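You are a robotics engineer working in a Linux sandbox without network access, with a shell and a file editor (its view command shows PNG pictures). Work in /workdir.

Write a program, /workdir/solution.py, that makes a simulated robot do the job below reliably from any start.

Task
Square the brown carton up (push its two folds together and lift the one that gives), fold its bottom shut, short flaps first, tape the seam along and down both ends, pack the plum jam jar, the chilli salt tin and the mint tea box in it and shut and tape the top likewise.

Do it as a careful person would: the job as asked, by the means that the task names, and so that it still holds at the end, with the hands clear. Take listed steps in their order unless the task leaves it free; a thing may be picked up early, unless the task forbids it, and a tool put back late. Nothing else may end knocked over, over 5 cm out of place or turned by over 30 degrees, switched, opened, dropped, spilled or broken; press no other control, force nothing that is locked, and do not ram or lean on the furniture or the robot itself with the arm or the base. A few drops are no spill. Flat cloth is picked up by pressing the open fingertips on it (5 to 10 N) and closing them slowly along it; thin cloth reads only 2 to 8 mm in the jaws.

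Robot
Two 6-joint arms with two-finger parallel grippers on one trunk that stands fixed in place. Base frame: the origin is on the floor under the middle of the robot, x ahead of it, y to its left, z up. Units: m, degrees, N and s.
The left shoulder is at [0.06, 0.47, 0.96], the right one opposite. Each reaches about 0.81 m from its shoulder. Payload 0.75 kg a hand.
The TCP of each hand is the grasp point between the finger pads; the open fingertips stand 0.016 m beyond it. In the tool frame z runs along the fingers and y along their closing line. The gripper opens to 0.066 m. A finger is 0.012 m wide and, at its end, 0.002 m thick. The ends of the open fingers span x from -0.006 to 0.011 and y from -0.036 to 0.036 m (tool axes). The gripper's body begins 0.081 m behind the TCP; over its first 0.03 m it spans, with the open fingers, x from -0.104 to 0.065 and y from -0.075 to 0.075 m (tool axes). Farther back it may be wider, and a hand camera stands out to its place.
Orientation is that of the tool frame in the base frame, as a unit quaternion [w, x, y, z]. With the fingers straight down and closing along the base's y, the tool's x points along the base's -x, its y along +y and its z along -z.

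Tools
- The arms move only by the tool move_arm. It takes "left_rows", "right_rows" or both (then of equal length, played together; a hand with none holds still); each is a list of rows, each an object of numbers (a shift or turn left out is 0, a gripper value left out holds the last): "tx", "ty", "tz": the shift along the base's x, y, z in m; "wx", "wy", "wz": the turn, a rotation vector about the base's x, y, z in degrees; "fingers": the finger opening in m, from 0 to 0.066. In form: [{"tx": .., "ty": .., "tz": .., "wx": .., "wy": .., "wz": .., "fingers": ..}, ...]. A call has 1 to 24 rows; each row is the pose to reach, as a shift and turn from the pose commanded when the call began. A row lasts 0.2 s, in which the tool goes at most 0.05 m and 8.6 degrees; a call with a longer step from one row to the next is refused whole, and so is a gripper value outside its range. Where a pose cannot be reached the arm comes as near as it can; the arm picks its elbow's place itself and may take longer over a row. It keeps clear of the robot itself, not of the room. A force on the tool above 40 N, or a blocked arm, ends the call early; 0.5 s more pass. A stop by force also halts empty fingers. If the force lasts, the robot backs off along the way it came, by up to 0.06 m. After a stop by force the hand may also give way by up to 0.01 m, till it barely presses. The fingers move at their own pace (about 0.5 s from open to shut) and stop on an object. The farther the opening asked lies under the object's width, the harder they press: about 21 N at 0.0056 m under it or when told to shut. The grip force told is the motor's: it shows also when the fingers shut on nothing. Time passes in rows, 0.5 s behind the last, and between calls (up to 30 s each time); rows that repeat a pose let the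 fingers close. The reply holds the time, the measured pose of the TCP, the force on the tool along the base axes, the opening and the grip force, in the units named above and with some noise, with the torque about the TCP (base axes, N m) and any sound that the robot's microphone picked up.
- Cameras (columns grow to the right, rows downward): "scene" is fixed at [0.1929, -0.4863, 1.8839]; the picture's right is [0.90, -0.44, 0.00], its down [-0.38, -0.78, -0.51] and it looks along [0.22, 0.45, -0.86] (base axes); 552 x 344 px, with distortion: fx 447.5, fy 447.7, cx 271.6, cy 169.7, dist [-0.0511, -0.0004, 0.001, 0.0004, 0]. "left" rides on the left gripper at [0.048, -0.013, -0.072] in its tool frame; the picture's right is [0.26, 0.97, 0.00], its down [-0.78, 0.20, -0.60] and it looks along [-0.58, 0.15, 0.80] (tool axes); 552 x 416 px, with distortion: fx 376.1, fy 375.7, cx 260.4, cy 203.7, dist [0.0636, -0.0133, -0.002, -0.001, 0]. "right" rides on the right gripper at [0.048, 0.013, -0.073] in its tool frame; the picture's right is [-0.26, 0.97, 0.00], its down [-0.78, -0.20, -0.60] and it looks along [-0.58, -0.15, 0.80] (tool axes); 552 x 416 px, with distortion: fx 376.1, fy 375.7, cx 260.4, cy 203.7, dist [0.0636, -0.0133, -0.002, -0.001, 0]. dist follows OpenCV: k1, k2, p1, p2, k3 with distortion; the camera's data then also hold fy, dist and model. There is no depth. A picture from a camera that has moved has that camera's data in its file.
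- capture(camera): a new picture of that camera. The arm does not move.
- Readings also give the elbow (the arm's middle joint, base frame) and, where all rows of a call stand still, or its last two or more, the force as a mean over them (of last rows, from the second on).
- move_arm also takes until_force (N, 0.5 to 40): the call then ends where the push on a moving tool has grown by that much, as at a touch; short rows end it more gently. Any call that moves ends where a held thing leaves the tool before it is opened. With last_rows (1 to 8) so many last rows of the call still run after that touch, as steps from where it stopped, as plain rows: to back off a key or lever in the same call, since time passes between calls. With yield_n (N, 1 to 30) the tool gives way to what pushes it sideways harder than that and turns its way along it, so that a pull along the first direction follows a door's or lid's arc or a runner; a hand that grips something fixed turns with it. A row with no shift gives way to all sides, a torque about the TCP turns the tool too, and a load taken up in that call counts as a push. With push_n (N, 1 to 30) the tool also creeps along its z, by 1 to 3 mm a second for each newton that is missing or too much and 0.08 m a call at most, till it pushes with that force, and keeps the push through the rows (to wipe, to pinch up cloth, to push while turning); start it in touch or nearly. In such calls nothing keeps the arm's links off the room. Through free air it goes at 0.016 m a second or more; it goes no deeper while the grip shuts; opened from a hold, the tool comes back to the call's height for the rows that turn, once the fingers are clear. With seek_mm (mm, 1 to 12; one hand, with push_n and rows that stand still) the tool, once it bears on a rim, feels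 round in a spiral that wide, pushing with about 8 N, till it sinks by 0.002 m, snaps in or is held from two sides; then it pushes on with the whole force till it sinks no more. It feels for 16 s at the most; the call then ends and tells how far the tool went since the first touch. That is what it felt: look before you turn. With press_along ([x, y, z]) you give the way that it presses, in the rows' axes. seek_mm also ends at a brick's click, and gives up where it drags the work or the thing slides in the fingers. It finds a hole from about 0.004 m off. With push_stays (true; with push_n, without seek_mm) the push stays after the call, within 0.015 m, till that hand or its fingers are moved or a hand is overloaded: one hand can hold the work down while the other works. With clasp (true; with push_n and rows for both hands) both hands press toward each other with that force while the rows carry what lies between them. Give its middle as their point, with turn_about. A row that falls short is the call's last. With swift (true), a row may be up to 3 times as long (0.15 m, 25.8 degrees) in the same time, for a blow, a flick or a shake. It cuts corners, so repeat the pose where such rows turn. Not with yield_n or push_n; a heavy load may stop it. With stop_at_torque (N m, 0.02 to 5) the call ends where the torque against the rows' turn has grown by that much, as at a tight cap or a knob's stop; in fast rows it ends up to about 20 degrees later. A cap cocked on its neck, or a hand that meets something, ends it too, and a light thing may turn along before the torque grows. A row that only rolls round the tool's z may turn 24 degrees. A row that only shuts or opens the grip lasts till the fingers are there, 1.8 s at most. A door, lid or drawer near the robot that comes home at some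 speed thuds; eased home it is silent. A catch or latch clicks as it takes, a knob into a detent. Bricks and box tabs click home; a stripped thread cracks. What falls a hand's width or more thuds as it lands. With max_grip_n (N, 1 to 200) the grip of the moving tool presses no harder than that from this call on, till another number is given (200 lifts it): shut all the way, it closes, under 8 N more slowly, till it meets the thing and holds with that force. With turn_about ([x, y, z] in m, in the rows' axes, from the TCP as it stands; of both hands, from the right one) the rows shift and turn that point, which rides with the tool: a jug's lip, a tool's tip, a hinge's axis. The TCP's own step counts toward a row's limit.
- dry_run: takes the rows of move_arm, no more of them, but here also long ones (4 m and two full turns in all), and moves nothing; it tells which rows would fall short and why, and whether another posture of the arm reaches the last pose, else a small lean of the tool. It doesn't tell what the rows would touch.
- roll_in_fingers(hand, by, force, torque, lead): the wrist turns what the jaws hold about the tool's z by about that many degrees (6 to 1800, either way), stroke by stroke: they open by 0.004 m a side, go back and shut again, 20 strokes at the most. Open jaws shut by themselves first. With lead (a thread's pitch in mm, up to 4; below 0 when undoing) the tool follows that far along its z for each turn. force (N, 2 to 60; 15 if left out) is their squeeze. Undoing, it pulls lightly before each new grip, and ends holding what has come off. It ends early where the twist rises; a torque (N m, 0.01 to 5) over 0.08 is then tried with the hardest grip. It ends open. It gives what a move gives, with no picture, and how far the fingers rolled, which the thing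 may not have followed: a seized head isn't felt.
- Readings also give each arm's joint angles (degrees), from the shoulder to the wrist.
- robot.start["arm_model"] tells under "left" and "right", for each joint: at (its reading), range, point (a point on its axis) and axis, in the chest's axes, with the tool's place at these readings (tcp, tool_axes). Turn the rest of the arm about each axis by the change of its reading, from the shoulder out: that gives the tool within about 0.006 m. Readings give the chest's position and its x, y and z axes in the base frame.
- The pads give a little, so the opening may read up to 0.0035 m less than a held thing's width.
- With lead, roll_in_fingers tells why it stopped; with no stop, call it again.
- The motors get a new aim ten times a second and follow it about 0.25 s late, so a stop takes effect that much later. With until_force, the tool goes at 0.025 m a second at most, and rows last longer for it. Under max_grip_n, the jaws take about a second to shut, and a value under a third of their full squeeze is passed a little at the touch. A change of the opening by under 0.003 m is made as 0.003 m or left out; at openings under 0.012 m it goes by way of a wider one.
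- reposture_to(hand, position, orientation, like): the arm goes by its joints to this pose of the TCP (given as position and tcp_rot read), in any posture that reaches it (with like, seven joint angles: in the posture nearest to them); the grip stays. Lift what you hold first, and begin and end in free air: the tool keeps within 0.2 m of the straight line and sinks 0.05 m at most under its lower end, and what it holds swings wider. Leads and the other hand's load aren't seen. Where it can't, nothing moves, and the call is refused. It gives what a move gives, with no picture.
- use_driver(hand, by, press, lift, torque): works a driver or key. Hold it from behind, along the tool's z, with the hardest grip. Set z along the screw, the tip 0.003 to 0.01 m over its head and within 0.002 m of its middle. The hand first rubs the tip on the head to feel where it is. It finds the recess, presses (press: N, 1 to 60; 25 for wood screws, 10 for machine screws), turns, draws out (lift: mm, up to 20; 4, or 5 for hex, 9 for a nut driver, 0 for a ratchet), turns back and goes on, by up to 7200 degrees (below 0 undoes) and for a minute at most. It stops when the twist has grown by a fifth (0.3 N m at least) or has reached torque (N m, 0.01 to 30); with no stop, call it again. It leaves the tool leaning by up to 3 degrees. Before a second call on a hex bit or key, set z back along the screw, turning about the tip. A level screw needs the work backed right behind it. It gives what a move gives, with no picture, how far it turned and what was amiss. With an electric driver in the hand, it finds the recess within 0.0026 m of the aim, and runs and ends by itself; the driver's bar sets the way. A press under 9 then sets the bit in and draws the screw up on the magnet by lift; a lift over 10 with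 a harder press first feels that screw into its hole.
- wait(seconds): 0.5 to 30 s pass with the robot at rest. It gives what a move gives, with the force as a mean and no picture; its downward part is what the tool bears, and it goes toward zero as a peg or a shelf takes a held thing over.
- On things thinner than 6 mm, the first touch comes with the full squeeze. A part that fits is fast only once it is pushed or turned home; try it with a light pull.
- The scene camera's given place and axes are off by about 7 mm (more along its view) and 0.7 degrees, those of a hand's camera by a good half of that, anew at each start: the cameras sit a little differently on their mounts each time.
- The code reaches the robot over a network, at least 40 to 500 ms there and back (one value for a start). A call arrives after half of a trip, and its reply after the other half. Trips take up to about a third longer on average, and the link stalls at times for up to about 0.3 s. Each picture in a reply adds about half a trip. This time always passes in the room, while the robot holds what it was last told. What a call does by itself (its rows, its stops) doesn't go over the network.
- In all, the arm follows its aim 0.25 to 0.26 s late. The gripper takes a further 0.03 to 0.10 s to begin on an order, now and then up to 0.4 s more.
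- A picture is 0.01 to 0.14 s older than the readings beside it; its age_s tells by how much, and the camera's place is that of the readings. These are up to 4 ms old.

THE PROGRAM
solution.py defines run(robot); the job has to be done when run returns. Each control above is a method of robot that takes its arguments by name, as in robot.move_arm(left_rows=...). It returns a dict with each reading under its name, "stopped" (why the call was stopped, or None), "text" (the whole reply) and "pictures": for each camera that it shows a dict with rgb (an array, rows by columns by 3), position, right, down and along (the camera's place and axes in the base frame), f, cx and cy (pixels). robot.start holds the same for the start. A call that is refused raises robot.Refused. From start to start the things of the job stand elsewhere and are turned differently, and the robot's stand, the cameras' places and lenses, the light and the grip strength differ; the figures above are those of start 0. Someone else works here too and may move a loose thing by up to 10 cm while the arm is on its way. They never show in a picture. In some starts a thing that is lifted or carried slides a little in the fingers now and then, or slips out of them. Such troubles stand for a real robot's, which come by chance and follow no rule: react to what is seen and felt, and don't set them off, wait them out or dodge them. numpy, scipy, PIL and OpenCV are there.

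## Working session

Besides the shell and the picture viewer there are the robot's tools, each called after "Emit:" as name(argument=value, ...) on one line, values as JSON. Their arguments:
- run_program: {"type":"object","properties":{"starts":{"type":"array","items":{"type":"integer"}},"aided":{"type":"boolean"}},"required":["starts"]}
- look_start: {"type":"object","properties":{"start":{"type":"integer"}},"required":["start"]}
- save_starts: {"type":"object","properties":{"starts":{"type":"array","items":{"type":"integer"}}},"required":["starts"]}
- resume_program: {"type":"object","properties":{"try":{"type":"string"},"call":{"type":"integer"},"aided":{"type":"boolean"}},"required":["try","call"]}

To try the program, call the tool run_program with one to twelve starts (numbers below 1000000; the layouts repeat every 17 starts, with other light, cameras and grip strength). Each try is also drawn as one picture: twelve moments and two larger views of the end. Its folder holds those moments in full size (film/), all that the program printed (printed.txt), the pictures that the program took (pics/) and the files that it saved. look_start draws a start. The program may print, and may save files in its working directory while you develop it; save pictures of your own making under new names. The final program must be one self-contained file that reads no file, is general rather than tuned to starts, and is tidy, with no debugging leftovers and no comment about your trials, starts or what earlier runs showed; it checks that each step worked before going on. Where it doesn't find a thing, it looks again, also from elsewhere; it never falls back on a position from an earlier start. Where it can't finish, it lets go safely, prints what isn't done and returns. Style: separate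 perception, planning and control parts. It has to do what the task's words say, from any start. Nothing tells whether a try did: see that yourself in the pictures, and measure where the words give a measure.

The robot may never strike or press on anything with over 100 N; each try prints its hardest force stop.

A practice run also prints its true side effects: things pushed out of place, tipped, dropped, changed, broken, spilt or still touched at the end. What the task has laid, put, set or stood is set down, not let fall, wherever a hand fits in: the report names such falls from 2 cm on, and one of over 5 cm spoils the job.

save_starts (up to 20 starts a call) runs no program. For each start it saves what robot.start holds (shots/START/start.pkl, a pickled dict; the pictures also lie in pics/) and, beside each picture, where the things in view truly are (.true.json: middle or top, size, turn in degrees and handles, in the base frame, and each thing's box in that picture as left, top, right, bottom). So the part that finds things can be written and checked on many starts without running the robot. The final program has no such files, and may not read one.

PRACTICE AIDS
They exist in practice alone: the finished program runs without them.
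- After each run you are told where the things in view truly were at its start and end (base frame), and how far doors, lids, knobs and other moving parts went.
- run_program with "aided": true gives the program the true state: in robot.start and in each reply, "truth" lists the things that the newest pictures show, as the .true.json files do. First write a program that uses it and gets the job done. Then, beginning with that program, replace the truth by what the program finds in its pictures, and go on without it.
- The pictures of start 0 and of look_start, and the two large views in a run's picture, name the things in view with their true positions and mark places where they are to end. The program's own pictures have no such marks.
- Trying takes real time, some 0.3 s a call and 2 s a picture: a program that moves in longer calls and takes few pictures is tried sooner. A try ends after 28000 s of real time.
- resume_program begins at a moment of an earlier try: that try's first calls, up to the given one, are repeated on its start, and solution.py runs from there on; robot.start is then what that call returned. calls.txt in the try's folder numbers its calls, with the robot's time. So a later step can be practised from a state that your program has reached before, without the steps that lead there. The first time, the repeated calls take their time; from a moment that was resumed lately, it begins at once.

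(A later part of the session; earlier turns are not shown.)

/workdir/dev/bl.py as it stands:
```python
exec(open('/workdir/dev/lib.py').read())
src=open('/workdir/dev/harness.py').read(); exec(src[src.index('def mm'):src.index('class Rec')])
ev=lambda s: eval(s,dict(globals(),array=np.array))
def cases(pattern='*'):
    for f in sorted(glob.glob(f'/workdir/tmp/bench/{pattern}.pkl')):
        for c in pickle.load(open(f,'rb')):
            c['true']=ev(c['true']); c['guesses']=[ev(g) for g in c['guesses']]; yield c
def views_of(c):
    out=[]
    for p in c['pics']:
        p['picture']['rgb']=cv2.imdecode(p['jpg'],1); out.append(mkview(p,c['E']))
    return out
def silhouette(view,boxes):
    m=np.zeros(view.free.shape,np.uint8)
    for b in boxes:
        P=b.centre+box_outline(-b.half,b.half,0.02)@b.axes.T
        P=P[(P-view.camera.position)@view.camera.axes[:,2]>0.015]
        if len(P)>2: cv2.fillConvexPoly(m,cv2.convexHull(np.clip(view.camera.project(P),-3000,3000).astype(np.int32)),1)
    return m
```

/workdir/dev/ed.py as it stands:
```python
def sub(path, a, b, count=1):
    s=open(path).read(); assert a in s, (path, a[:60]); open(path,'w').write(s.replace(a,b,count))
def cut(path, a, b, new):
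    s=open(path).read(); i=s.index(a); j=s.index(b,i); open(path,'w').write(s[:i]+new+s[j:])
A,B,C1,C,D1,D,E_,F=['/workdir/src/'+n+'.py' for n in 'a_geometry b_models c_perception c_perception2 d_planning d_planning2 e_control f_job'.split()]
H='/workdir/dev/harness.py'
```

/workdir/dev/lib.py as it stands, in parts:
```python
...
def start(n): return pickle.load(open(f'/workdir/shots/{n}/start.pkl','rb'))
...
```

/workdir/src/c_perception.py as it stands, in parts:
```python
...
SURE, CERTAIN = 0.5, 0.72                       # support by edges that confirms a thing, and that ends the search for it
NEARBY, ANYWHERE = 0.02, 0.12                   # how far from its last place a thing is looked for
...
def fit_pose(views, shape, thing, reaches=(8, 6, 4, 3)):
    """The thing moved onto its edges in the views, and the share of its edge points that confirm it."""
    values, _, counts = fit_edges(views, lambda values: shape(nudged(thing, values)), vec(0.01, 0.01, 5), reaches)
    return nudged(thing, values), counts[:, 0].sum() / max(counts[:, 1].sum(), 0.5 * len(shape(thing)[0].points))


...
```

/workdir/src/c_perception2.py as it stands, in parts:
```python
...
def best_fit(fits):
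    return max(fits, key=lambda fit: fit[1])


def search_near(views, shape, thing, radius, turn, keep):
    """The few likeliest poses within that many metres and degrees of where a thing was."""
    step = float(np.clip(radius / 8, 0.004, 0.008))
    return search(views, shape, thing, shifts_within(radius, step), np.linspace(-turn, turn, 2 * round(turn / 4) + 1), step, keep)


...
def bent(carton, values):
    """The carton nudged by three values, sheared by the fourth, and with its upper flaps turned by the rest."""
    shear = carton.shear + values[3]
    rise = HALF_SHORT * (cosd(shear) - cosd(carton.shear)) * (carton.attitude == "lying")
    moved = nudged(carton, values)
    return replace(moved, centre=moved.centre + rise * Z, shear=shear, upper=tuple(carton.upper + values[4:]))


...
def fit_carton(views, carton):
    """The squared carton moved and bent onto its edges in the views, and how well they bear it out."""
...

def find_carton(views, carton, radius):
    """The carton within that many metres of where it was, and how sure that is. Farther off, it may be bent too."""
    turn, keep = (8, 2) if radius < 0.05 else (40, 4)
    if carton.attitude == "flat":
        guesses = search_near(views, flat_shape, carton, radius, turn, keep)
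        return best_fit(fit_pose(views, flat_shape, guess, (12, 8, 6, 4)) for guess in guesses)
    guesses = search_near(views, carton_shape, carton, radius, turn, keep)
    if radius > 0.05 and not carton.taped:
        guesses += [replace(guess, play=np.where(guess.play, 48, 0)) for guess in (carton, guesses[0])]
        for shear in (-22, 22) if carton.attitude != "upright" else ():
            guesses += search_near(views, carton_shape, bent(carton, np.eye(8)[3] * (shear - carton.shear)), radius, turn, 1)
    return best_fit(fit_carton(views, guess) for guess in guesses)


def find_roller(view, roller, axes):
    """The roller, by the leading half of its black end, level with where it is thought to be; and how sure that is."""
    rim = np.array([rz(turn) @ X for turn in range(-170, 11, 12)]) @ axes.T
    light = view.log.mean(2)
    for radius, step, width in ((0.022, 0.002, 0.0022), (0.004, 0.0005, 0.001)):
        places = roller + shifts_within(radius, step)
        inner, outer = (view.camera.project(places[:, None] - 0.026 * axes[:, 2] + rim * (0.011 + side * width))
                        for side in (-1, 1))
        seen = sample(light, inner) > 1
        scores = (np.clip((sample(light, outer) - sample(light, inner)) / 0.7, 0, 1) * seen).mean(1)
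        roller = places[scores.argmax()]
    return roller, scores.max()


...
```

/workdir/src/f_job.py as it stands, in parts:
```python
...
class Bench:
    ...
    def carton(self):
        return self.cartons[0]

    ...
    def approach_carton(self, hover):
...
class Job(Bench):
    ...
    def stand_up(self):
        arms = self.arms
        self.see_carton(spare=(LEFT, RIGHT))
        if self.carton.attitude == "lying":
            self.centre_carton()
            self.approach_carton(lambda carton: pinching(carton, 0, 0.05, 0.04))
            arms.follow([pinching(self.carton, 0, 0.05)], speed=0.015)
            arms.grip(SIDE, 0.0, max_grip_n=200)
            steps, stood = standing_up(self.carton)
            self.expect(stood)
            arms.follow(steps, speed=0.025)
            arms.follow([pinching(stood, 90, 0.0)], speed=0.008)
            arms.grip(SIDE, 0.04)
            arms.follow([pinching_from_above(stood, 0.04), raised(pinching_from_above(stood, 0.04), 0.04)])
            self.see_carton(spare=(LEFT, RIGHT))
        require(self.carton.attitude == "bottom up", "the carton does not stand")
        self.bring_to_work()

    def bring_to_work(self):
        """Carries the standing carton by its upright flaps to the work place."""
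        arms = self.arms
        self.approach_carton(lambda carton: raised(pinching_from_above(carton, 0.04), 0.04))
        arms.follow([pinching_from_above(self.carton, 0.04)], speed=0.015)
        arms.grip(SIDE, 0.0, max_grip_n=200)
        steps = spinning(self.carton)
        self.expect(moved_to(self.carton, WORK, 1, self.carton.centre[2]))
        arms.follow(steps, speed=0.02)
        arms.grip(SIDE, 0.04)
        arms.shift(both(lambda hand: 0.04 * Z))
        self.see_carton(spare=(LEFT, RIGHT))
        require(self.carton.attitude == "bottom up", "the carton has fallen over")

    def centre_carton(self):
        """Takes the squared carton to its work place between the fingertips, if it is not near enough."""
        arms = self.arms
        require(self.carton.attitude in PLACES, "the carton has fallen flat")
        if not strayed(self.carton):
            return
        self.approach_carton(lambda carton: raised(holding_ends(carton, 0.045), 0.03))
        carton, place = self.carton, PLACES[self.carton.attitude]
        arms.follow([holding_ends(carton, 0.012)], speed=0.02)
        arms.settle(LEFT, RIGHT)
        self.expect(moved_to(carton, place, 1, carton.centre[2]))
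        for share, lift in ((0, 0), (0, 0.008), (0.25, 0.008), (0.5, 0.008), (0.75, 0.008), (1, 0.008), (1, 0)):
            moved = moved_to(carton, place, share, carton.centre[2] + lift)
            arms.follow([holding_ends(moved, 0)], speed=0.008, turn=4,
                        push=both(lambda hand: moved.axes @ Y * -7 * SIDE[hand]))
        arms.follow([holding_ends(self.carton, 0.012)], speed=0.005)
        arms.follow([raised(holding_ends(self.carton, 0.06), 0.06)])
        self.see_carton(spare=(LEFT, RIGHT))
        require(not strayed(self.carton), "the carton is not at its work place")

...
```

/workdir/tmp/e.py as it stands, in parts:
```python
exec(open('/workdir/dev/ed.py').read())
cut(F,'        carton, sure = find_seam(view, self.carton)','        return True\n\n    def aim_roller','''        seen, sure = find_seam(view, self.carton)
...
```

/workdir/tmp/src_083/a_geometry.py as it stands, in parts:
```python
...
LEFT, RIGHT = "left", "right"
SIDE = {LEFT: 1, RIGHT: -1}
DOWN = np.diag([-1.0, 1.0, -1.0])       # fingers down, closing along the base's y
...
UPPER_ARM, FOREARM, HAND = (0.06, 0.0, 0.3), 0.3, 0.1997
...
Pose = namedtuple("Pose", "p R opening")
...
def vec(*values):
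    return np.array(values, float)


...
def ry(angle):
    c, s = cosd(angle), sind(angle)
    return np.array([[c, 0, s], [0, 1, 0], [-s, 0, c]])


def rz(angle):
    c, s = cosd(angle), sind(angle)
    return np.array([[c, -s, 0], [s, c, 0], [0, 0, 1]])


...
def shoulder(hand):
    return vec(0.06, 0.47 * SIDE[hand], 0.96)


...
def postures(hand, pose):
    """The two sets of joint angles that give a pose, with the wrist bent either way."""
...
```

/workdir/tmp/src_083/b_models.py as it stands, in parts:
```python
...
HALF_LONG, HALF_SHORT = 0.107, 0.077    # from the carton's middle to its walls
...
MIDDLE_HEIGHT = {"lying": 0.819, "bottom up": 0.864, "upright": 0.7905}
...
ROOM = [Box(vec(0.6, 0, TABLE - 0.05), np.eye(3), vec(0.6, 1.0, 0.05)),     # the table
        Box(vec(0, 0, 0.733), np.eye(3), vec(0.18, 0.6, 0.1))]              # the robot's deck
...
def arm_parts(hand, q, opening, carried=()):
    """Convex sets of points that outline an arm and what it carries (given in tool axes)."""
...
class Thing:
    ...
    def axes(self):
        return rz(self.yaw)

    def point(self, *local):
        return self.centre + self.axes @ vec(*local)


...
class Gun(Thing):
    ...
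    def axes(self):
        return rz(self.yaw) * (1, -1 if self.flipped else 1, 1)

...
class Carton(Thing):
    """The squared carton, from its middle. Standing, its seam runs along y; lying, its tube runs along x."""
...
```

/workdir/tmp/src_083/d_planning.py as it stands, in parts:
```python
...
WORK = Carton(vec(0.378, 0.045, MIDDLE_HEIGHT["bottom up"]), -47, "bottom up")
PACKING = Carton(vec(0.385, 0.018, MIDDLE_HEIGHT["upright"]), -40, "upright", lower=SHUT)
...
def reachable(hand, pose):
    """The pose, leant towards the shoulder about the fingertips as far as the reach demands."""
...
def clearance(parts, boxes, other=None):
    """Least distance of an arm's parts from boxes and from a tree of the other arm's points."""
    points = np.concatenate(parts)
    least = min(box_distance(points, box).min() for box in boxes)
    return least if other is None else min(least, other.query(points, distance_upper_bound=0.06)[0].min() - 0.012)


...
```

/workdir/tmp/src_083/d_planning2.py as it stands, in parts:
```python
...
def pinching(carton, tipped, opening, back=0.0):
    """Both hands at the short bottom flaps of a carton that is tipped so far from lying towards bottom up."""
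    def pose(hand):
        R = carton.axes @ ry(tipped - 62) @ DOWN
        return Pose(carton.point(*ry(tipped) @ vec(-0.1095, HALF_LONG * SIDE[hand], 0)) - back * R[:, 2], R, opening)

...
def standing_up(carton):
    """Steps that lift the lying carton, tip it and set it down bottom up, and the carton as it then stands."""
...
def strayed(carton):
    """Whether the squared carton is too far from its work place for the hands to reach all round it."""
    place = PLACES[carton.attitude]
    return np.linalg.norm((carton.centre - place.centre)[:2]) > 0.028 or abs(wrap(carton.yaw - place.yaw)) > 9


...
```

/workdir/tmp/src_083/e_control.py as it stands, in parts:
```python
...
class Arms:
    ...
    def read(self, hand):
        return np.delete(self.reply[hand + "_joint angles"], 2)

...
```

```bash
cd /workdir; cat > tmp/e1.py <<'EOF'
exec(open('/workdir/dev/ed.py').read())
cut(C,'def find_carton(','def find_roller(','''def find_carton(views, carton, radius):
    """The carton within that many metres of where it was, and how sure that is. Farther off, it may be bent too."""
    far = radius > NEARBY
    turn, keep = (40, 4) if far else (8, 2)
    if carton.attitude == "flat":
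        guesses = search_near(views, flat_shape, carton, radius, turn, keep)
        return best_fit(fit_pose(views, flat_shape, guess, (12, 8, 6, 4)) for guess in guesses)
    guesses = search_near(views, carton_shape, carton, radius, turn, keep)
    for shear in vec(-22, 0, 22) - carton.shear:
        if far and abs(shear) > 8 and carton.attitude != "upright" and not carton.taped:
            guesses += search_near(views, carton_shape, bent(carton, np.eye(8)[3] * shear), radius, turn, 1)
    fits = [fit_carton(views, guess) for guess in guesses]
    if far and best_fit(fits)[1] < SURE + 0.03 and any(carton.play):
        fits += [fit_carton(views, replace(guess, play=np.where(carton.play, 48, 0))) for guess in (carton, best_fit(fits)[0])]
    return best_fit(fits)


''')
EOF
python tmp/e1.py; export OMP_NUM_THREADS=1 OPENBLAS_NUM_THREADS=1; time timeout 575 python dev/bench.py asis 1 083_start10 083_start5 083_start8 083_start16  | cut -c1-200; cat src/d_planning.py
```

```text
083_start10 130 pack 2 0.53 0.53 [355 27 790] -42.9 upr -0 [-16 -9 28 -5] | true [361 37 790] -43.1 upr -2 [-1 1 -21 -27] WRONG
133 wrong 1.0 unsure 0.0 flaps 1.0 cpu 1.7480884481578947


# ======================================================================================
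# Planning
# ======================================================================================

REACH = 0.598                                   # of the wrist from the shoulder, short of a straight arm
PARKED = vec(-45, -20, 112, 0, 88, -20)         # clear of the scene camera's view of the table
ASIDE = vec(0, -20, 112, 0, 88, 0)              # clear of its view of the carton
CLUTTER = Box(vec(0.5, 0, 0.78), np.eye(3), vec(0.3, 0.6, 0.04))      # whatever lies about at first
WORK = Carton(vec(0.378, 0.045, MIDDLE_HEIGHT["bottom up"]), -47, "bottom up")
PACKING = Carton(vec(0.385, 0.018, MIDDLE_HEIGHT["upright"]), -40, "upright", lower=SHUT)
PLACES = {"lying": Carton(vec(0.485, 0.095, MIDDLE_HEIGHT["lying"]), 2), "bottom up": WORK, "upright": PACKING}
SQUARING_X = 0.476                              # where the flat carton leaves the left hand room before the deck
GUN_REST = Gun(vec(0.56, 0.42, GUN_HEIGHT), 8)

Load = namedtuple("Load", "weight centre contact parts")        # in tool axes
NO_LOAD = Load(0.0, 0 * Z, TIP * Z, ())
Body = namedtuple("Body", "q opening load")


def leaflet_zone(gun=None):
    """Where the leaflet may stand, leaning back: ahead, but not where the gun was found."""
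    right, left = -0.23, min(0.29, gun.centre[1] - 0.05) if gun and gun.centre[0] > 0.6 else 0.29
    return Box(vec(0.773, (left + right) / 2, 0.843), ry(25), vec(0.1, (left - right) / 2, 0.16))


def reachable(hand, pose):
    """The pose, leant towards the shoulder about the fingertips as far as the reach demands."""
    tip = pose.p + TIP * pose.R[:, 2]
    axis = unit(np.cross(pose.R[:, 2], tip - shoulder(hand)))
    for lean in np.arange(0, 25, 0.5):
        leant = at_tip(tip, from_rotvec(axis * lean) @ pose.R, pose.opening)
        if np.linalg.norm(leant.p - HAND * leant.R[:, 2] - shoulder(hand)) <= REACH:
            return leant
    raise OutOfReach(f"the {hand} arm cannot reach {np.round(pose.p, 3)}")


def sample_motion(start, steps, speed, turn):
    """Rows of (joint angles, opening) for each hand, in straight lines through steps of poses."""
    rows, q = [], dict(start)
    origin = {hand: forward(hand, q[hand]) for hand in q}
    for step in steps:
        count = 1 + int(max(max(np.linalg.norm(pose.p - origin[hand].p) / speed,
                                np.linalg.norm(to_rotvec(pose.R @ origin[hand].R.T)) / turn)
                            for hand, pose in step.items()) - 1e-6)
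        for index in range(1, count + 1):
            for hand, pose in step.items():
                q[hand] = nearest_posture(hand, reachable(hand, between(origin[hand], pose, index / count)), q[hand])
                if joint_margin(q[hand]) < 0:
                    raise OutOfReach(f"a joint of the {hand} arm would meet its limit")
            rows.append({hand: (q[hand], pose.opening) for hand, pose in step.items()})
        origin.update(step)
    return rows


def joint_line(hand, start, end):
    """Joint angles from start to end, in steps that the tool can make in a row."""
    way = [forward(hand, start + (end - start) * share).p for share in np.linspace(0, 1, 9)]
    turn = np.linalg.norm(np.abs(end - start) @ [[1, 0, 0], [0, 1, 0], [0, 1, 0], [0, 0, 1], [0, 1, 0], [0, 0, 1]])
    count = 1 + int(max(np.linalg.norm(np.diff(way, axis=0), axis=1).max() * 8 / 0.042, turn / 8))
    return [start + (end - start) * index / count for index in range(1, count + 1)]


def clearance(parts, boxes, other=None):
    """Least distance of an arm's parts from boxes and from a tree of the other arm's points."""
    points = np.concatenate(parts)
    least = min(box_distance(points, box).min() for box in boxes)
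    return least if other is None else min(least, other.query(points, distance_upper_bound=0.06)[0].min() - 0.012)


def body_points(hand, body):
    return np.concatenate(arm_parts(hand, body.q, body.opening, body.load.parts))


def find_route(hand, body, end, boxes, other):
    """Joint angles that lead an arm to an end, clear of the boxes and of the other arm; None if there are none."""
    @cache
    def room(*q):
        return clearance([body_points(hand, body._replace(q=q))], boxes, other)

    def ways_out(q):
        pose, ways = forward(hand, q), [[q]]
        for shift in (0.05 * Z, 0.11 * Z, 0.18 * Z, vec(-0.045, 0, 0.09), -0.07 * pose.R[:, 2]):
            try:
                rows = sample_motion({hand: q}, [{hand: shifted(pose, shift)}], 0.03, 7)
                ways.append([q] + [row[hand][0] for row in rows])
            except OutOfReach:
                pass
        ways += [way + joint_line(hand, way[-1], way[-1] - vec(0, lift, 0, 0, 0, 0))
                 for way in (ways[0], ways[-1]) for lift in (15, 32)]
        need = min(0.015, room(*q) - 0.003)
        return [way for way in ways if all(room(*angles) >= need for angles in way[1:])], need

    if joint_margin(end) < 0 or room(*end) < -0.006:
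        return None
    (outs, need_out), (ins, need_in) = ways_out(body.q), ways_out(end)
    options = [(out, joint_line(hand, out[-1], back[-1]), back) for out in outs for back in ins]
    options += [(out, joint_line(hand, out[-1], ASIDE) + joint_line(hand, ASIDE, back[-1]), back)
                for out in outs for back in ins]
    options.sort(key=lambda option: sum(map(len, option)))
    for wanted, (out, middle, back) in product((0.02, 0.011), options):
        growth = 0.004 * np.arange(len(middle))
        needs = np.minimum(wanted, np.minimum(need_out + growth, need_in + growth[::-1]))
        if all(room(*q) >= need for q, need in zip(middle, needs)):
            return out[1:] + middle + back[-2::-1]
    return None


def plan_travel(bodies, ends, boxes):
    """Lists of rows that take the arms to their ends: together where they keep apart, else one after the other."""
    def apart(row):
        left, right = (body_points(hand, bodies[hand]._replace(q=row[hand][0])) for hand in SIDE)
        return cKDTree(left).query(right, distance_upper_bound=0.025)[0].min() > 0.025

    for order in permutations(ends):
        now, routes = dict(bodies), {}
        for hand in order:
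            other = RIGHT if hand == LEFT else LEFT
            route = find_route(hand, now[hand], ends[hand], boxes, cKDTree(body_points(other, now[other])))
            if route is None:
                break
            routes[hand] = [(q, now[hand].opening) for q in route]
            now[hand] = now[hand]._replace(q=ends[hand])
        else:
            rows = [{hand: route[min(index, len(route) - 1)] for hand, route in routes.items()}
                    for index in range(max(map(len, routes.values())))]
            if len(routes) == 1 or all(map(apart, rows)):
                return [rows]
            return [[{hand: row} for row in route] for hand, route in routes.items()]
    raise OutOfReach(f"no free way for the {' and the '.join(ends)} arm")


def looking(hand, target, R, distance):
    """Pose whose camera sees a point between the open fingers."""
    side = SIDE[hand]
    return Pose(target - R @ (vec(0.048, -0.013 * side, -0.072) + distance * unit((-0.62, 0.13 * side, 0.78))), R, OPEN)


def calibration_postures(hand, flat, count=7):
    """Postures as unlike each other as can be from which a hand's camera sees the flat carton, in a short round."""
    options = []
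    for sway, pitch, roll, distance in product(range(-45, 46, 15), range(-50, 21, 14), range(-120, 121, 30),
                                               (0.27, 0.35)):
        R = rz(heading(flat.centre - shoulder(hand))) @ rx(sway) @ ry(pitch) @ rz(roll) @ DOWN
        pose = looking(hand, flat.point(0, 0.015, 0), R, distance)
        if pose.p[2] - flat.centre[2] < 0.7 * distance - 0.045:
            continue
        if np.linalg.norm(pose.p - HAND * R[:, 2] - shoulder(hand)) < REACH - 0.01:
            q = postures(hand, pose)[0]
            if (abs(q[3]) < 75 and 25 < q[4] < 112 and abs(q[5]) < 100
                    and clearance(arm_parts(hand, q, OPEN), ROOM + [leaflet_zone()]) > 0.04):
                options.append(q)
    if len(options) < count:
        raise Trouble(f"the {hand} hand cannot get a good view of the carton")
    options = np.array(options)
    scaled = options / vec(25, 25, 35, 45, 30, 70)
    chosen = [np.linalg.norm(scaled - scaled.mean(0), axis=1).argmax()]
    while len(chosen) < count:
        chosen.append(np.linalg.norm(scaled[:, None] - scaled[chosen], axis=2).min(1).argmax())
    return min(permutations(options[chosen]),
               key=lambda order: np.abs(np.diff([ASIDE, *order, ASIDE], axis=0)).max(1).sum())
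real	2m27.309s
user	3m53.397s
sys	0m1.902s
```

```bash
cd /workdir; sed -n 90,175p src/a_geometry.py; cat src/e_control.py
```

```text
def frame(z, x):
    """Axes with the given z and with x as near to the given one as can be."""
    z = unit(z)
    x = unit(x - (x @ z) * z)
    return np.column_stack([x, np.cross(z, x), z])


def at_tip(point, R, opening=0.0, finger=0):
    """Pose with the middle of the fingertips, or the tip of finger -1 or +1, at a point."""
    return Pose(point - R @ vec(0, finger * opening / 2, TIP), R, opening)


def shifted(pose, shift):
    return pose._replace(p=pose.p + shift)


def between(a, b, share):
    turn = to_rotvec(b.R @ a.R.T)
    return Pose(a.p + (b.p - a.p) * share, from_rotvec(turn * share) @ a.R, b.opening)


def box_distance(points, box):
    """Distance of points from a box; negative inside."""
    beyond = np.abs((points - box.centre) @ box.axes) - box.half
    return np.linalg.norm(np.maximum(beyond, 0), axis=-1) + np.minimum(beyond.max(-1), 0)


def box_outline(low, high, spacing):
    """Points along the twelve edges of a box."""
    ticks = [np.linspace(a, b, int((b - a) / spacing) + 2) for a, b in zip(low, high)]
    grid = np.array(list(product(*ticks)))
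    return grid[((grid == low) | (grid == high)).sum(1) >= 2]


def shoulder(hand):
    return vec(0.06, 0.47 * SIDE[hand], 0.96)


def chain(hand, q):
    """Place and axes of the tool, and a point and the axis of each joint."""
    side = SIDE[hand]
    waist = rz(-side * q[0])
    upper = waist @ ry(q[1])
    fore = upper @ ry(q[2])
    bent = fore @ rz(-side * q[3]) @ ry(q[4])
    elbow = shoulder(hand) + upper @ UPPER_ARM
    wrist = elbow + FOREARM * fore[:, 2]
    points = np.array([shoulder(hand)] * 2 + [elbow] + [wrist] * 3)
    axes = np.array([-side * Z, waist[:, 1], waist[:, 1], -side * fore[:, 2], bent[:, 1], -side * bent[:, 2]])
    return wrist + HAND * bent[:, 2], bent @ rz(-side * q[5]), points, axes


def forward(hand, q, opening=0.0):
    return Pose(*chain(hand, q)[:2], opening)


def jacobian(hand, q):
    p, _, points, axes = chain(hand, q)
    return np.vstack([np.cross(axes, p - points).T, axes.T])


def postures(hand, pose):
    """The two sets of joint angles that give a pose, with the wrist bent either way."""
    side = SIDE[hand]
    wrist = pose.p - HAND * pose.R[:, 2] - shoulder(hand)
    upper = np.linalg.norm(UPPER_ARM)
    cosine = (wrist @ wrist - upper ** 2 - FOREARM ** 2) / (2 * upper * FOREARM)
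    if abs(cosine) > 1:
        raise OutOfReach(f"the {hand} arm cannot reach {np.round(pose.p, 3)}")
    bend, kink = np.degrees(np.arccos(cosine)), heading(vec(UPPER_ARM[2], UPPER_ARM[0]))
    lift = heading(vec(wrist[2], np.hypot(*wrist[:2]))) - heading(vec(upper + FOREARM * cosine, FOREARM * sind(bend)))
    rest = (rz(heading(wrist)) @ ry(lift + bend)).T @ pose.R
    pitch = np.degrees(np.arccos(np.clip(rest[2, 2], -1, 1)))
    twist, roll = heading(rest[:2, 2]), heading(vec(-rest[2, 0], rest[2, 1]))
    return [vec(-side * heading(wrist), lift - kink, bend + kink,
                wrap(-side * (twist + half)), sign * pitch, wrap(-side * (roll + half)))
            for sign, half in ((1, 0), (-1, 180))]


def nearest_posture(hand, pose, q):
    """Joint angles for a pose that follow on from the angles q."""
    return min((q + wrap(option - q) for option in postures(hand, pose)), key=lambda new: np.abs(new - q).sum())


def joint_margin(q):
    return min((q - JOINT_LOW).min(), (JOINT_HIGH - q).min())


# ======================================================================================
# Control
# ======================================================================================

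FRICTION = vec(0.2, 0.7, 0.4, 0.2, 0.14, 0.33)      # degrees by which each joint trails its aim
STIFFNESS = vec(100, 250, 250, 58, 120, 28)        # N m for a radian


def sag(hand, q):
    """How far the arm's own weight turns each joint, with the opposite sign."""
    _, R, joints, axes = chain(hand, q)
    upper, fore, tool = rz(-SIDE[hand] * q[0]) @ ry(q[1]), unit(joints[3] - joints[2]), R[:, 2]
    levers = np.array([0 * Z, 1.13 * upper[:, 2] + 0.12 * upper[:, 0] + 0.52 * fore + 0.2 * tool,
                       0.53 * fore + 0.1 * tool, 0.64 * tool - 0.06 * R[:, 0], 0.33 * tool - 0.04 * R[:, 0], 0 * Z])
    return (axes * np.cross(levers, Z)).sum(1)


@dataclass
class Arm:
    """What an arm was last told, and what is known of its errors and its load."""
    hand: str
    goal: np.ndarray                    # true joint angles aimed at
    opening: float
    offsets: np.ndarray                 # true less read joint angles
    way: np.ndarray                     # the way each joint last moved, from -1 to 1
    bias: np.ndarray                    # correction learnt in this posture
    base: np.ndarray                    # true less modelled place of the whole arm
    push: np.ndarray                    # force that it is meant to exert
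    load: Load = NO_LOAD
    sent: Pose = None                   # pose last commanded

    def command(self):
        """Pose to command so that the soft arm comes to rest at its goal and exerts its push."""
        q, R, weight = self.goal, forward(self.hand, self.goal).R, self.load.weight * Z
        moment = np.cross(R @ self.load.centre, weight) + np.cross(R @ self.load.contact, self.push)
        give = np.degrees(jacobian(self.hand, q).T @ np.r_[weight + self.push, moment] / STIFFNESS)
        return forward(self.hand, q - self.offsets + sag(self.hand, q) + FRICTION * self.way + self.bias + give)


class Arms:
    """Moves both arms by true poses."""

    def __init__(self, robot):
        self.robot, self.reply, self.heard = robot, robot.start, ""
        self.arm = {hand: Arm(hand, self.read(hand), OPEN, *np.zeros((3, 6)), *np.zeros((2, 3))) for hand in SIDE}
        for arm in self.arm.values():
            arm.sent = arm.command()

    def read(self, hand):
        return np.delete(self.reply[hand + "_joint angles"], 2)

    def joints(self, hand):
        return self.read(hand) + self.arm[hand].offsets

    def width(self, hand):
        return self.reply[hand + "_gripper_width"]

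    def force(self, hand):
        return vec(*self.reply[hand + "_contact_force"])

    def pose(self, hand):
        return shifted(forward(hand, self.joints(hand), self.width(hand)), self.arm[hand].base)

    def goal(self, hand):
        return shifted(forward(hand, self.arm[hand].goal, self.arm[hand].opening), self.arm[hand].base)

    def lack(self, hand):
        """From where a hand is to where it is meant to be."""
        return self.goal(hand).p - self.pose(hand).p

    def parts(self, hand):
        arm = self.arm[hand]
        return [part + arm.base for part in arm_parts(hand, self.joints(hand), self.width(hand), arm.load.parts)]

    def set_errors(self, hand, offsets, base):
        arm = self.arm[hand]
        arm.goal, arm.offsets, arm.base = arm.goal + offsets - arm.offsets, offsets, base

    def carry(self, hand, load):
        self.arm[hand].load = load

    def note(self, reply):
        self.reply = reply
        self.heard += "".join(line for line in reply["text"].split("\n") if line.startswith("heard"))

    def wait(self, seconds):
        self.note(self.robot.wait(seconds=seconds))

    def play(self, rows, push=None, **options):
        """Sends rows of (joint angles, opening), split where a row would be too long. A push builds up gently."""
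        orders = []
        state = {hand: replace(self.arm[hand]) for hand in rows[0]}
        changes = {hand: (push or {}).get(hand, 0 * Z) - arm.push for hand, arm in state.items()}
        ramp = 1 + int(max(map(np.linalg.norm, changes.values())) / 3)
        for number, row in enumerate(rows + rows[-1:] * (ramp - len(rows))):
            before, state = state, {hand: replace(arm) for hand, arm in state.items()}
            for hand, arm in state.items():
                q, arm.opening = row[hand]
                arm.way, arm.goal = np.clip(arm.way + (q - arm.goal) / 0.15, -1, 1), q
                arm.push = arm.push + changes[hand] / ramp * (number < ramp)
                arm.sent = arm.command()
            count = 1 + int(max(max(np.linalg.norm(arm.sent.p - before[hand].sent.p) / 0.048,
                                    np.linalg.norm(to_rotvec(arm.sent.R @ before[hand].sent.R.T)) / 8.3)
                                for hand, arm in state.items()))
            orders += [{hand: replace(arm, sent=between(before[hand].sent, arm.sent, index / count))
                        for hand, arm in state.items()} for index in range(1, count + 1)]
        for first in range(0, len(orders), 21):
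            self.send(orders[first:first + 21], options)

    def send(self, orders, options):
        keys = ("tx", "ty", "tz", "wx", "wy", "wz", "fingers")
        rows = {}
        for hand in orders[0]:
            origin = self.arm[hand].sent
            rows[hand + "_rows"] = [
                dict(zip(keys, map(float, (*arm.sent.p - origin.p, *to_rotvec(arm.sent.R @ origin.R.T), arm.opening))))
                for arm in (order[hand] for order in orders)]
        self.note(self.robot.move_arm(**rows, **options))
        self.arm.update(orders[-1])
        if self.reply["stopped"] or "out of reach" in self.reply["text"]:
            for hand in orders[0]:
                arm = self.arm[hand]
                arm.goal, arm.push = self.joints(hand), 0 * Z
                arm.sent = arm.command()
            raise Trouble(f"a move was cut short: {self.reply['stopped'] or 'out of reach'}")

    def follow(self, steps, speed=0.035, turn=7, push=None, **options):
        """Takes the hands through steps of poses, at so many metres and degrees a row."""
        start = {hand: self.arm[hand].goal for hand in steps[0]}
        steps = [{hand: shifted(pose, -self.arm[hand].base) for hand, pose in step.items()} for step in steps]
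        self.play(sample_motion(start, steps, speed, turn), push, **options)

    def move(self, hand, *poses, push=None, **options):
        self.follow([{hand: pose} for pose in poses], push=None if push is None else {hand: push}, **options)

    def shift(self, shifts, **options):
        self.follow([{hand: shifted(self.goal(hand), shift) for hand, shift in shifts.items()}], **options)

    def grip(self, hands, opening, **options):
        self.play([{hand: (self.arm[hand].goal, opening) for hand in hands}], **options)

    def settle(self, *hands):
        """Works off what the joints lack of their aim. For free air only."""
        for _ in range(3):
            late = [hand for hand in hands if np.linalg.norm(self.lack(hand)) > 0.0015]
            if not late:
                return
            for hand in late:
                arm = self.arm[hand]
                lack = arm.goal - self.joints(hand)
                lack[np.abs(lack) < 0.06] = 0
                arm.way = np.where(lack, np.sign(lack), arm.way)
                arm.bias = np.clip(arm.bias + 0.8 * lack, -0.8, 0.8)
            self.play([{hand: (self.arm[hand].goal, self.arm[hand].opening) for hand in late}])

    def reposture(self, hand, q):
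        """Goes to joint angles by an absolute command, after which the commanded pose is known again."""
        arm = replace(self.arm[hand], goal=q, way=np.sign(q - self.arm[hand].goal), bias=np.zeros(6), push=0 * Z)
        sent = arm.command()
        x, y, z, w = map(float, Rotation.from_matrix(sent.R).as_quat())
        self.note(self.robot.reposture_to(hand=hand, position=sent.p.tolist(), orientation=[w, x, y, z],
                                          like=np.insert(q, 2, 0).tolist()))
        self.arm[hand] = replace(arm, sent=sent)
        if self.reply["stopped"]:
            raise Trouble(f"a move was cut short: {self.reply['stopped']}")

    def posture(self, hand, pose, flipped=False):
        return postures(hand, reachable(hand, shifted(pose, -self.arm[hand].base)))[flipped]

    def travel(self, targets, boxes):
        """Takes each hand round the boxes to a pose or to joint angles."""
        ends = {hand: self.posture(hand, end) if isinstance(end, Pose) else end for hand, end in targets.items()}
        bodies = {hand: Body(arm.goal, getattr(targets.get(hand), "opening", arm.opening), arm.load)
                  for hand, arm in self.arm.items()}
        for rows in plan_travel(bodies, ends, ROOM + boxes):
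            for hand in rows[0]:
                self.arm[hand].bias = np.zeros(6)
            self.play(rows)
```

```bash
cd /workdir; cat > tmp/t6.py <<'EOF'
exec(open('/workdir/dev/lib.py').read())
np.set_printoptions(precision=0,suppress=True)
for y in (.12,.18):
    c=Carton(vec(.478,y,.819),0)
    steps,stood=standing_up(c)
    for s in [pinching(c,0,.05,.04),pinching(c,0,.05)]+steps[:2]+steps[2::2]:
        print(y,*[np.array(postures(h,reachable(h,s[h]))[:2]).round().astype(int).tolist() for h in SIDE])
EOF
python tmp/t6.py; grep -h -A12 "stand_up pic" runs/083_start5/dev.txt | cut -c1-190 | sed -n 1,5p;  grep -n -B6 -A1 "TROUBLE" runs/083_start5/dev.txt | cut -c1-200 | head -50
```

```text
0.12 [[68, 22, 140, -101, 57, 160], [68, 22, 140, 79, -57, -20]] [[79, 47, 82, -74, 64, 123], [79, 47, 82, 106, -64, -57]]
0.12 [[61, 27, 136, -109, 55, 162], [61, 27, 136, 71, -55, -18]] [[75, 51, 79, -76, 61, 122], [75, 51, 79, 104, -61, -58]]
0.12 [[61, 21, 137, -105, 53, 155], [61, 21, 137, 75, -53, -25]] [[75, 47, 80, -74, 62, 119], [75, 47, 80, 106, -62, -61]]
0.12 [[72, 20, 123, -86, 57, 138], [72, 20, 123, 94, -57, -42]] [[76, 30, 104, -78, 61, 128], [76, 30, 104, 102, -61, -52]]
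0.12 [[71, 14, 120, -70, 52, 120], [71, 14, 120, 110, -52, -60]] [[74, 24, 104, -65, 57, 114], [74, 24, 104, 115, -57, -66]]
0.12 [[65, 8, 108, -36, 55, 84], [65, 8, 108, 144, -55, -96]] [[68, 16, 96, -35, 60, 84], [68, 16, 96, 145, -60, -96]]
0.12 [[58, 11, 92, -11, 70, 61], [58, 11, 92, 169, -70, -119]] [[60, 17, 84, -11, 73, 63], [60, 17, 84, 169, -73, -117]]
0.12 [[50, 21, 74, 6, 90, 50], [50, 21, 74, -174, -90, -130]] [[51, 24, 69, 6, 91, 51], [51, 24, 69, -174, -91, -129]]
0.12 [[44, 36, 53, 20, 110, 48], [44, 36, 53, -160, -110, -132]] [[44, 36, 53, 20, 110, 48], [44, 36, 53, -160, -110, -132]]
0.18 [[62, 18, 151, -112, 57, 169], [62, 18, 151, 68, -57, -11]] [[80, 58, 60, -68, 69, 111], [80, 58, 60, 112, -69, -69]]
0.18 [[54, 24, 147, -121, 57, 171], [54, 24, 147, 59, -57, -9]] [[76, 62, 56, -69, 66, 110], [76, 62, 56, 111, -66, -70]]
0.18 [[54, 16, 147, -117, 53, 164], [54, 16, 147, 63, -53, -16]] [[76, 58, 57, -68, 67, 107], [76, 58, 57, 112, -67, -73]]
0.18 [[72, 20, 123, -86, 57, 138], [72, 20, 123, 94, -57, -42]] [[76, 30, 104, -78, 61, 128], [76, 30, 104, 102, -61, -52]]
0.18 [[71, 14, 120, -70, 52, 120], [71, 14, 120, 110, -52, -60]] [[74, 24, 104, -65, 57, 114], [74, 24, 104, 115, -57, -66]]
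0.18 [[65, 8, 108, -36, 55, 84], [65, 8, 108, 144, -55, -96]] [[68, 16, 96, -35, 60, 84], [68, 16, 96, 145, -60, -96]]
0.18 [[58, 11, 92, -11, 70, 61], [58, 11, 92, 169, -70, -119]] [[60, 17, 84, -11, 73, 63], [60, 17, 84, 169, -73, -117]]
0.18 [[50, 21, 74, 6, 90, 50], [50, 21, 74, -174, -90, -130]] [[51, 24, 69, 6, 91, 51], [51, 24, 69, -174, -91, -129]]
0.18 [[44, 36, 53, 20, 110, 48], [44, 36, 53, -160, -110, -132]] [[44, 36, 53, 20, 110, 48], [44, 36, 53, -160, -110, -132]]
> 85 t=163 stand_up pic 33
  = carton pics 33.. shares [0.77] cpu 0.7 found [479 174 819] -2.9 lyi -2 [-0 0 0 0] true [482 176 819] -3.0 lyi -2 [0 2 0 -1] 
> 88 t=163 stand_up/centre_carton pic 36
   89 approach travel n21 L lack[1 -1 3] F[-3 1 -0] w0 R lack[0 -2 -3] F[1 0 1] w0  | [483 177 819] -3.0 lyi -2 [0 2 0 -1] 
   90 approach travel n17 L lack[2 0 -1] F[1 -0 2] w0 R lack[-0 -1 -1] F[1 -0 1] w0   
87-   115 stand_up follow n3 L lack[1 -1 1] F[-2 2 2] w50 R lack[2 0 -1] F[-1 -4 2] w50  | [487 108 812] 2.2 lyi 23 [0 -0 0 -1] 
88-   116 stand_up grip n1 L lack[-1 -2 -0] F[-3 2 3] w2 R lack[0 -3 -2] F[-2 -2 2] w2  | [496 93 821] 3.2 lyi 1 [1 0 3 -1] 
89-   117 stand_up follow n21 L lack[-0 0 1] F[-4 4 -1] w2 R lack[-5 1 -3] F[-3 -3 2] w2  | [380 6 878] 2.7 bot 3 [-1 1 1 -1] 
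90-   118 stand_up follow n2 L lack[-0 -0 1] F[-4 4 -2] w2 R lack[-2 1 -3] F[-2 -4 2] w2  | [365 2 873] 1.6 bot 2 [-1 1 1 -1] 
91-   119 stand_up follow n3 L lack[-1 -2 -16] F[3 -1 20] w2 R lack[-3 0 -22] F[4 2 26] w2  | [364 4 870] 1.3 bot 2 [-0 -1 1 -1] 
92-   120 stand_up grip n1 L lack[0 0 0] F[1 -0 2] w40 R lack[0 0 0] F[2 1 1] w40  | [384 4 864] 1.6 bot 2 [-0 -1 1 -1] !right hand out of reach, approached as far as the arm can: row 1 (row 1: the ar
93:TROUBLE stand_up a move was cut short: out of reach
94-> 120 t=221 let_go pic 45
--
425-  = find_roller [7 -1 0] 0.54
426-  = find_seam 2.5 0.0 1.49
427-   443 aim_roller roll n3 L lack[6 2 -0] w21.8 roller [-51 -60 12] TRUE [-6 -60 11] lean 1 tilt 97 t6 -0.11 push[0 0 -6]  
428-> 443 t=691 close_top/close/aim_roller/see_roller pic 135
429-  = find_roller [1 8 0] 0.59
430-  = find_seam 2.8 -1.0 1.52
431:TROUBLE aim_roller the roller is not to be seen by the seam
432-> 444 t=691 let_go pic 136
```

```bash
cd /workdir; cat > tmp/t6.py <<'EOF'
exec(open('/workdir/dev/lib.py').read())
np.set_printoptions(precision=0,suppress=True)
for y,yaw in ((.12,0),(.15,-4),(.18,0),(.20,-4)):
  for pitch in (62,52):
    out=[]
    for tw in (0,8,16,24):
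        c=Carton(vec(.478,y,.819),yaw); R=c.axes@rz(tw)@ry(-pitch)@DOWN
        p=c.point(*(vec(-.0445,HALF_LONG,0)+rz(tw)@vec(-.065,0,0)))
        qs=[postures(LEFT,Pose(p-b*R[:,2],R,.05))[0] for b in (0,.04)]
        out.append((int(qs[0][5]),int(qs[1][5]),int(1000*min(clearance(arm_parts(LEFT,q,.05),ROOM[1:]) for q in qs))))
    print(y,yaw,pitch,out)
EOF
python tmp/t6.py; for d in runs/07[678]* runs/083*; do grep -m1 -A2 "stand_up pic" $d/dev.txt | grep -o "found \[.*lyi [-0-9]*" | head -1 | cut -d' ' -f2-7; done | sort -k2 -n | tr '\n' ';'
```

```text
0.12 0 62 [(161, 159, 38), (155, 153, 36), (150, 148, 38), (146, 144, 43)]
0.12 0 52 [(150, 145, 45), (144, 140, 42), (140, 137, 44), (137, 135, 49)]
0.15 -4 62 [(169, 167, 44), (163, 160, 44), (157, 154, 44), (152, 149, 48)]
0.15 -4 52 [(158, 152, 50), (151, 146, 50), (146, 142, 50), (142, 138, 53)]
0.18 0 62 [(171, 168, 38), (165, 162, 36), (159, 156, 38), (154, 151, 43)]
0.18 0 52 [(159, 153, 45), (153, 148, 42), (148, 143, 44), (144, 140, 49)]
0.2 -4 62 [(176, 174, 44), (170, 168, 44), (164, 161, 44), (159, 156, 48)]
0.2 -4 52 [(166, 159, 50), (159, 153, 50), (153, 147, 50), (148, 143, 53)]
[482 98 819] -0.8 lyi -2;[479 100 819] -2.9 lyi -2;[477 115 819] -3.1 lyi -2;[477 130 819] 1.1 lyi -2;[480 131 819] -1.5 lyi -2;[480 132 819] -1.1 lyi -2;[480 132 819] -2.0 lyi -2;[475 134 819] 0.3 lyi -2;[474 142 819] -2.2 lyi -1;[473 144 819] -1.5 lyi -2;[482 149 819] -0.1 lyi -2;[479 152 819] -1.5 lyi -2;[476 156 819] -0.4 lyi -2;[475 158 819] 0.1 lyi -2;[478 159 819] 4.0 lyi -2;[474 160 819] -1.3 lyi -2;[475 160 819] -1.5 lyi -2;[476 167 819] -2.4 lyi -2;[484 172 819] -1.1 lyi -2;[479 174 819] -2.9 lyi -2;[476 175 819] -3.1 lyi -3;[480 176 819] -1.5 lyi -2;[479 191 819] 0.1 lyi -2;
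```

```bash
cd /workdir; cat > tmp/e1.py <<'EOF'
exec(open('/workdir/dev/ed.py').read())
sub(D,'R = carton.axes @ ry(tipped - 62) @ DOWN','R = carton.axes @ ry(tipped - (53 if hand == LEFT else 62)) @ DOWN')
sub(D1,'''PLACES = {"lying": Carton(vec(0.485, 0.095, MIDDLE_HEIGHT["lying"]), 2), "bottom up": WORK, "upright": PACKING}''','''PLACES = {"bottom up": WORK, "upright": PACKING}''')
sub(F,'''            self.centre_carton()
            self.approach_carton(lambda carton: pinching(carton, 0, 0.05, 0.04))''','''            self.approach_carton(lambda carton: pinching(carton, 0, 0.05, 0.04))''')
sub(F,'"""Takes the squared carton to its work place','"""Takes the standing carton to its work place')
sub(F,'"the carton has fallen flat"','"the carton has fallen over"')
sub(D,'"""Whether the squared carton is too far','"""Whether the standing carton is too far')
EOF
python tmp/e1.py; cat > tmp/t6.py <<'EOF'
exec(open('/workdir/dev/lib.py').read())
np.set_printoptions(precision=0,suppress=True)
c=Carton(vec(.478,.19,.819),-3)
steps,stood=standing_up(c)
for s in [pinching(c,0,.05,.04),pinching(c,0,.05)]+steps[:2]+steps[-2:]+[pinching(stood,90,0.)]:
    print(*[(postures(h,reachable(h,s[h]))[0], round(np.linalg.norm(s[h].p-HAND*s[h].R[:,2]-shoulder(h)),3)) for h in SIDE])
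print([ (j['range']) for j in start(0)['arm_model']['left']['joints']] if 'joints' in start(0)['arm_model']['left'] else start(0)['arm_model']['left'].keys())
EOF
python tmp/t6.py; sed -n '/aim_roller pic/,/TROUBLE aim/p' runs/083_start5/dev.txt | tail -22 | cut -c1-170; grep -B8 "REFUSED" runs/083_start5/dev.txt | cut -c1-220
```

```text
(array([  52.,    9.,  153., -117.,   42.,  159.]), np.float64(0.2)) (array([ 81.,  64.,  46., -65.,  75., 106.]), np.float64(0.578))
(array([  46.,   17.,  148., -127.,   43.,  165.]), np.float64(0.223)) (array([ 77.,  68.,  42., -66.,  73., 104.]), np.float64(0.584))
(array([  46.,    9.,  148., -120.,   39.,  156.]), np.float64(0.222)) (array([ 77.,  65.,  43., -65.,  73., 102.]), np.float64(0.582))
(array([ 68.,  16., 124., -80.,  47., 127.]), np.float64(0.337)) (array([ 77.,  32., 101., -75.,  64., 127.]), np.float64(0.43))
(array([ 44.,  33.,  58.,  19., 108.,  47.]), np.float64(0.557)) (array([ 47.,  29.,  62.,  13., 101.,  49.]), np.float64(0.548))
(array([ 42.,  42.,  47.,  27., 118.,  49.]), np.float64(0.578)) (array([ 44.,  36.,  53.,  20., 110.,  48.]), np.float64(0.565))
(array([ 42.,  42.,  51.,  26., 115.,  47.]), np.float64(0.571)) (array([ 44.,  36.,  57.,  20., 107.,  46.]), np.float64(0.558))
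dict_keys(['at', 'range', 'point', 'axis', 'slides', 'tcp', 'tool_axes'])
   545 put_gun travel n15 L lack[-2 -2 0] F[0 0 -3] w22   
   546 put_gun move n2 L lack[-1 -1 -1] F[1 -0 -2] w22   
   547 put_gun settle n1 L lack[-0 2 -0] F[4 0 -4] w22   
   548 put_gun settle n1 L lack[2 1 1] F[-0 -1 -7] w22   
   549 put_gun settle n1 L lack[-0 -0 0] F[-3 -0 -3] w22   
   550 put_gun move n8 L lack[-2 2 -1] F[-0 -0 0] w22   
   551 put_gun move n9 L lack[-1 2 -0] F[-1 -0 4] w22   
   552 put_gun move n1 L lack[-0 3 -0] F[1 -0 5] w22   
> 552 t=872 close_top/close/put_gun/release_handle pic 147
   553 release_handle grip n1 L lack[1 2 1] F[0 0 0] w50   
   554 release_handle shift n5 L lack[-1 1 0] F[-1 1 -2] w50   
   555 put_gun move n2 L lack[1 0 1] F[-0 -1 -2] w50   
  = tape gun pics 147.. shares [0.9] cpu 0.2 found [574 380 769] 1.1 true [578 379 769] 1.0 
> 557 t=875 close_top/close/lacking_tape pic 149
   558 lacking_tape travel n21 L lack[1 1 0] F[-4 3 -0] w66 R lack[-2 -0 0] F[1 2 -0] w66   
   559 lacking_tape travel n2 L lack[1 1 1] F[-5 3 -1] w66 R lack[-2 -0 0] F[2 2 -1] w66   
> 559 t=882 close_top/close/lacking_tape/see_shut pic 149
  = carton pics 149.. shares [0.69, 0.48] cpu 1.3 found [395 -5 790] -53.4 upr -3 [90 90 90 90] true [397 -4 790] -53.2 upr -3 [90 90 90 88] 
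  = find_bare {'near end': 0, 'far end': 0, 'near half': 0, 'far half': 0}
> 565 t=882 return_gun pic 155
> 565 t=882 finish pic 155
   566 finish travel n20 L lack[-0 -1 -0] F[1 1 1] w66 R lack[-1 0 -1] F[2 -2 1] w66   
   242 lacking_tape travel n21 L lack[-0 -0 1] F[-4 2 -1] w66 R lack[-1 -1 -0] F[2 4 0] w66   
> 242 t=412 close_bottom/close/lacking_tape/see_shut pic 74
  = carton pics 74.. shares [0.7, 0.45] cpu 1.5 found [382 49 864] -49.9 bot 2 [90 90 90 90] true [386 49 864] -49.5 bot 2 [92 93 90 89] 
  = find_bare {'near end': 0, 'far end': 0, 'near half': 0, 'far half': 0}
> 248 t=412 turn_over pic 80
  = carton pics 80.. shares [0.73] cpu 0.7 found [382 49 864] -49.8 bot 2 [90 90 90 90] true [386 49 864] -49.5 bot 2 [92 93 90 89] 
> 251 t=412 turn_over/centre_carton pic 83
   252 turn_over step_aside n13 R lack[-1 -1 -1] F[2 0 2] w66  | [386 49 864] -49.5 bot 2 [92 93 90 89] 
   REFUSED reposture_to it found no way there; nothing moved
```

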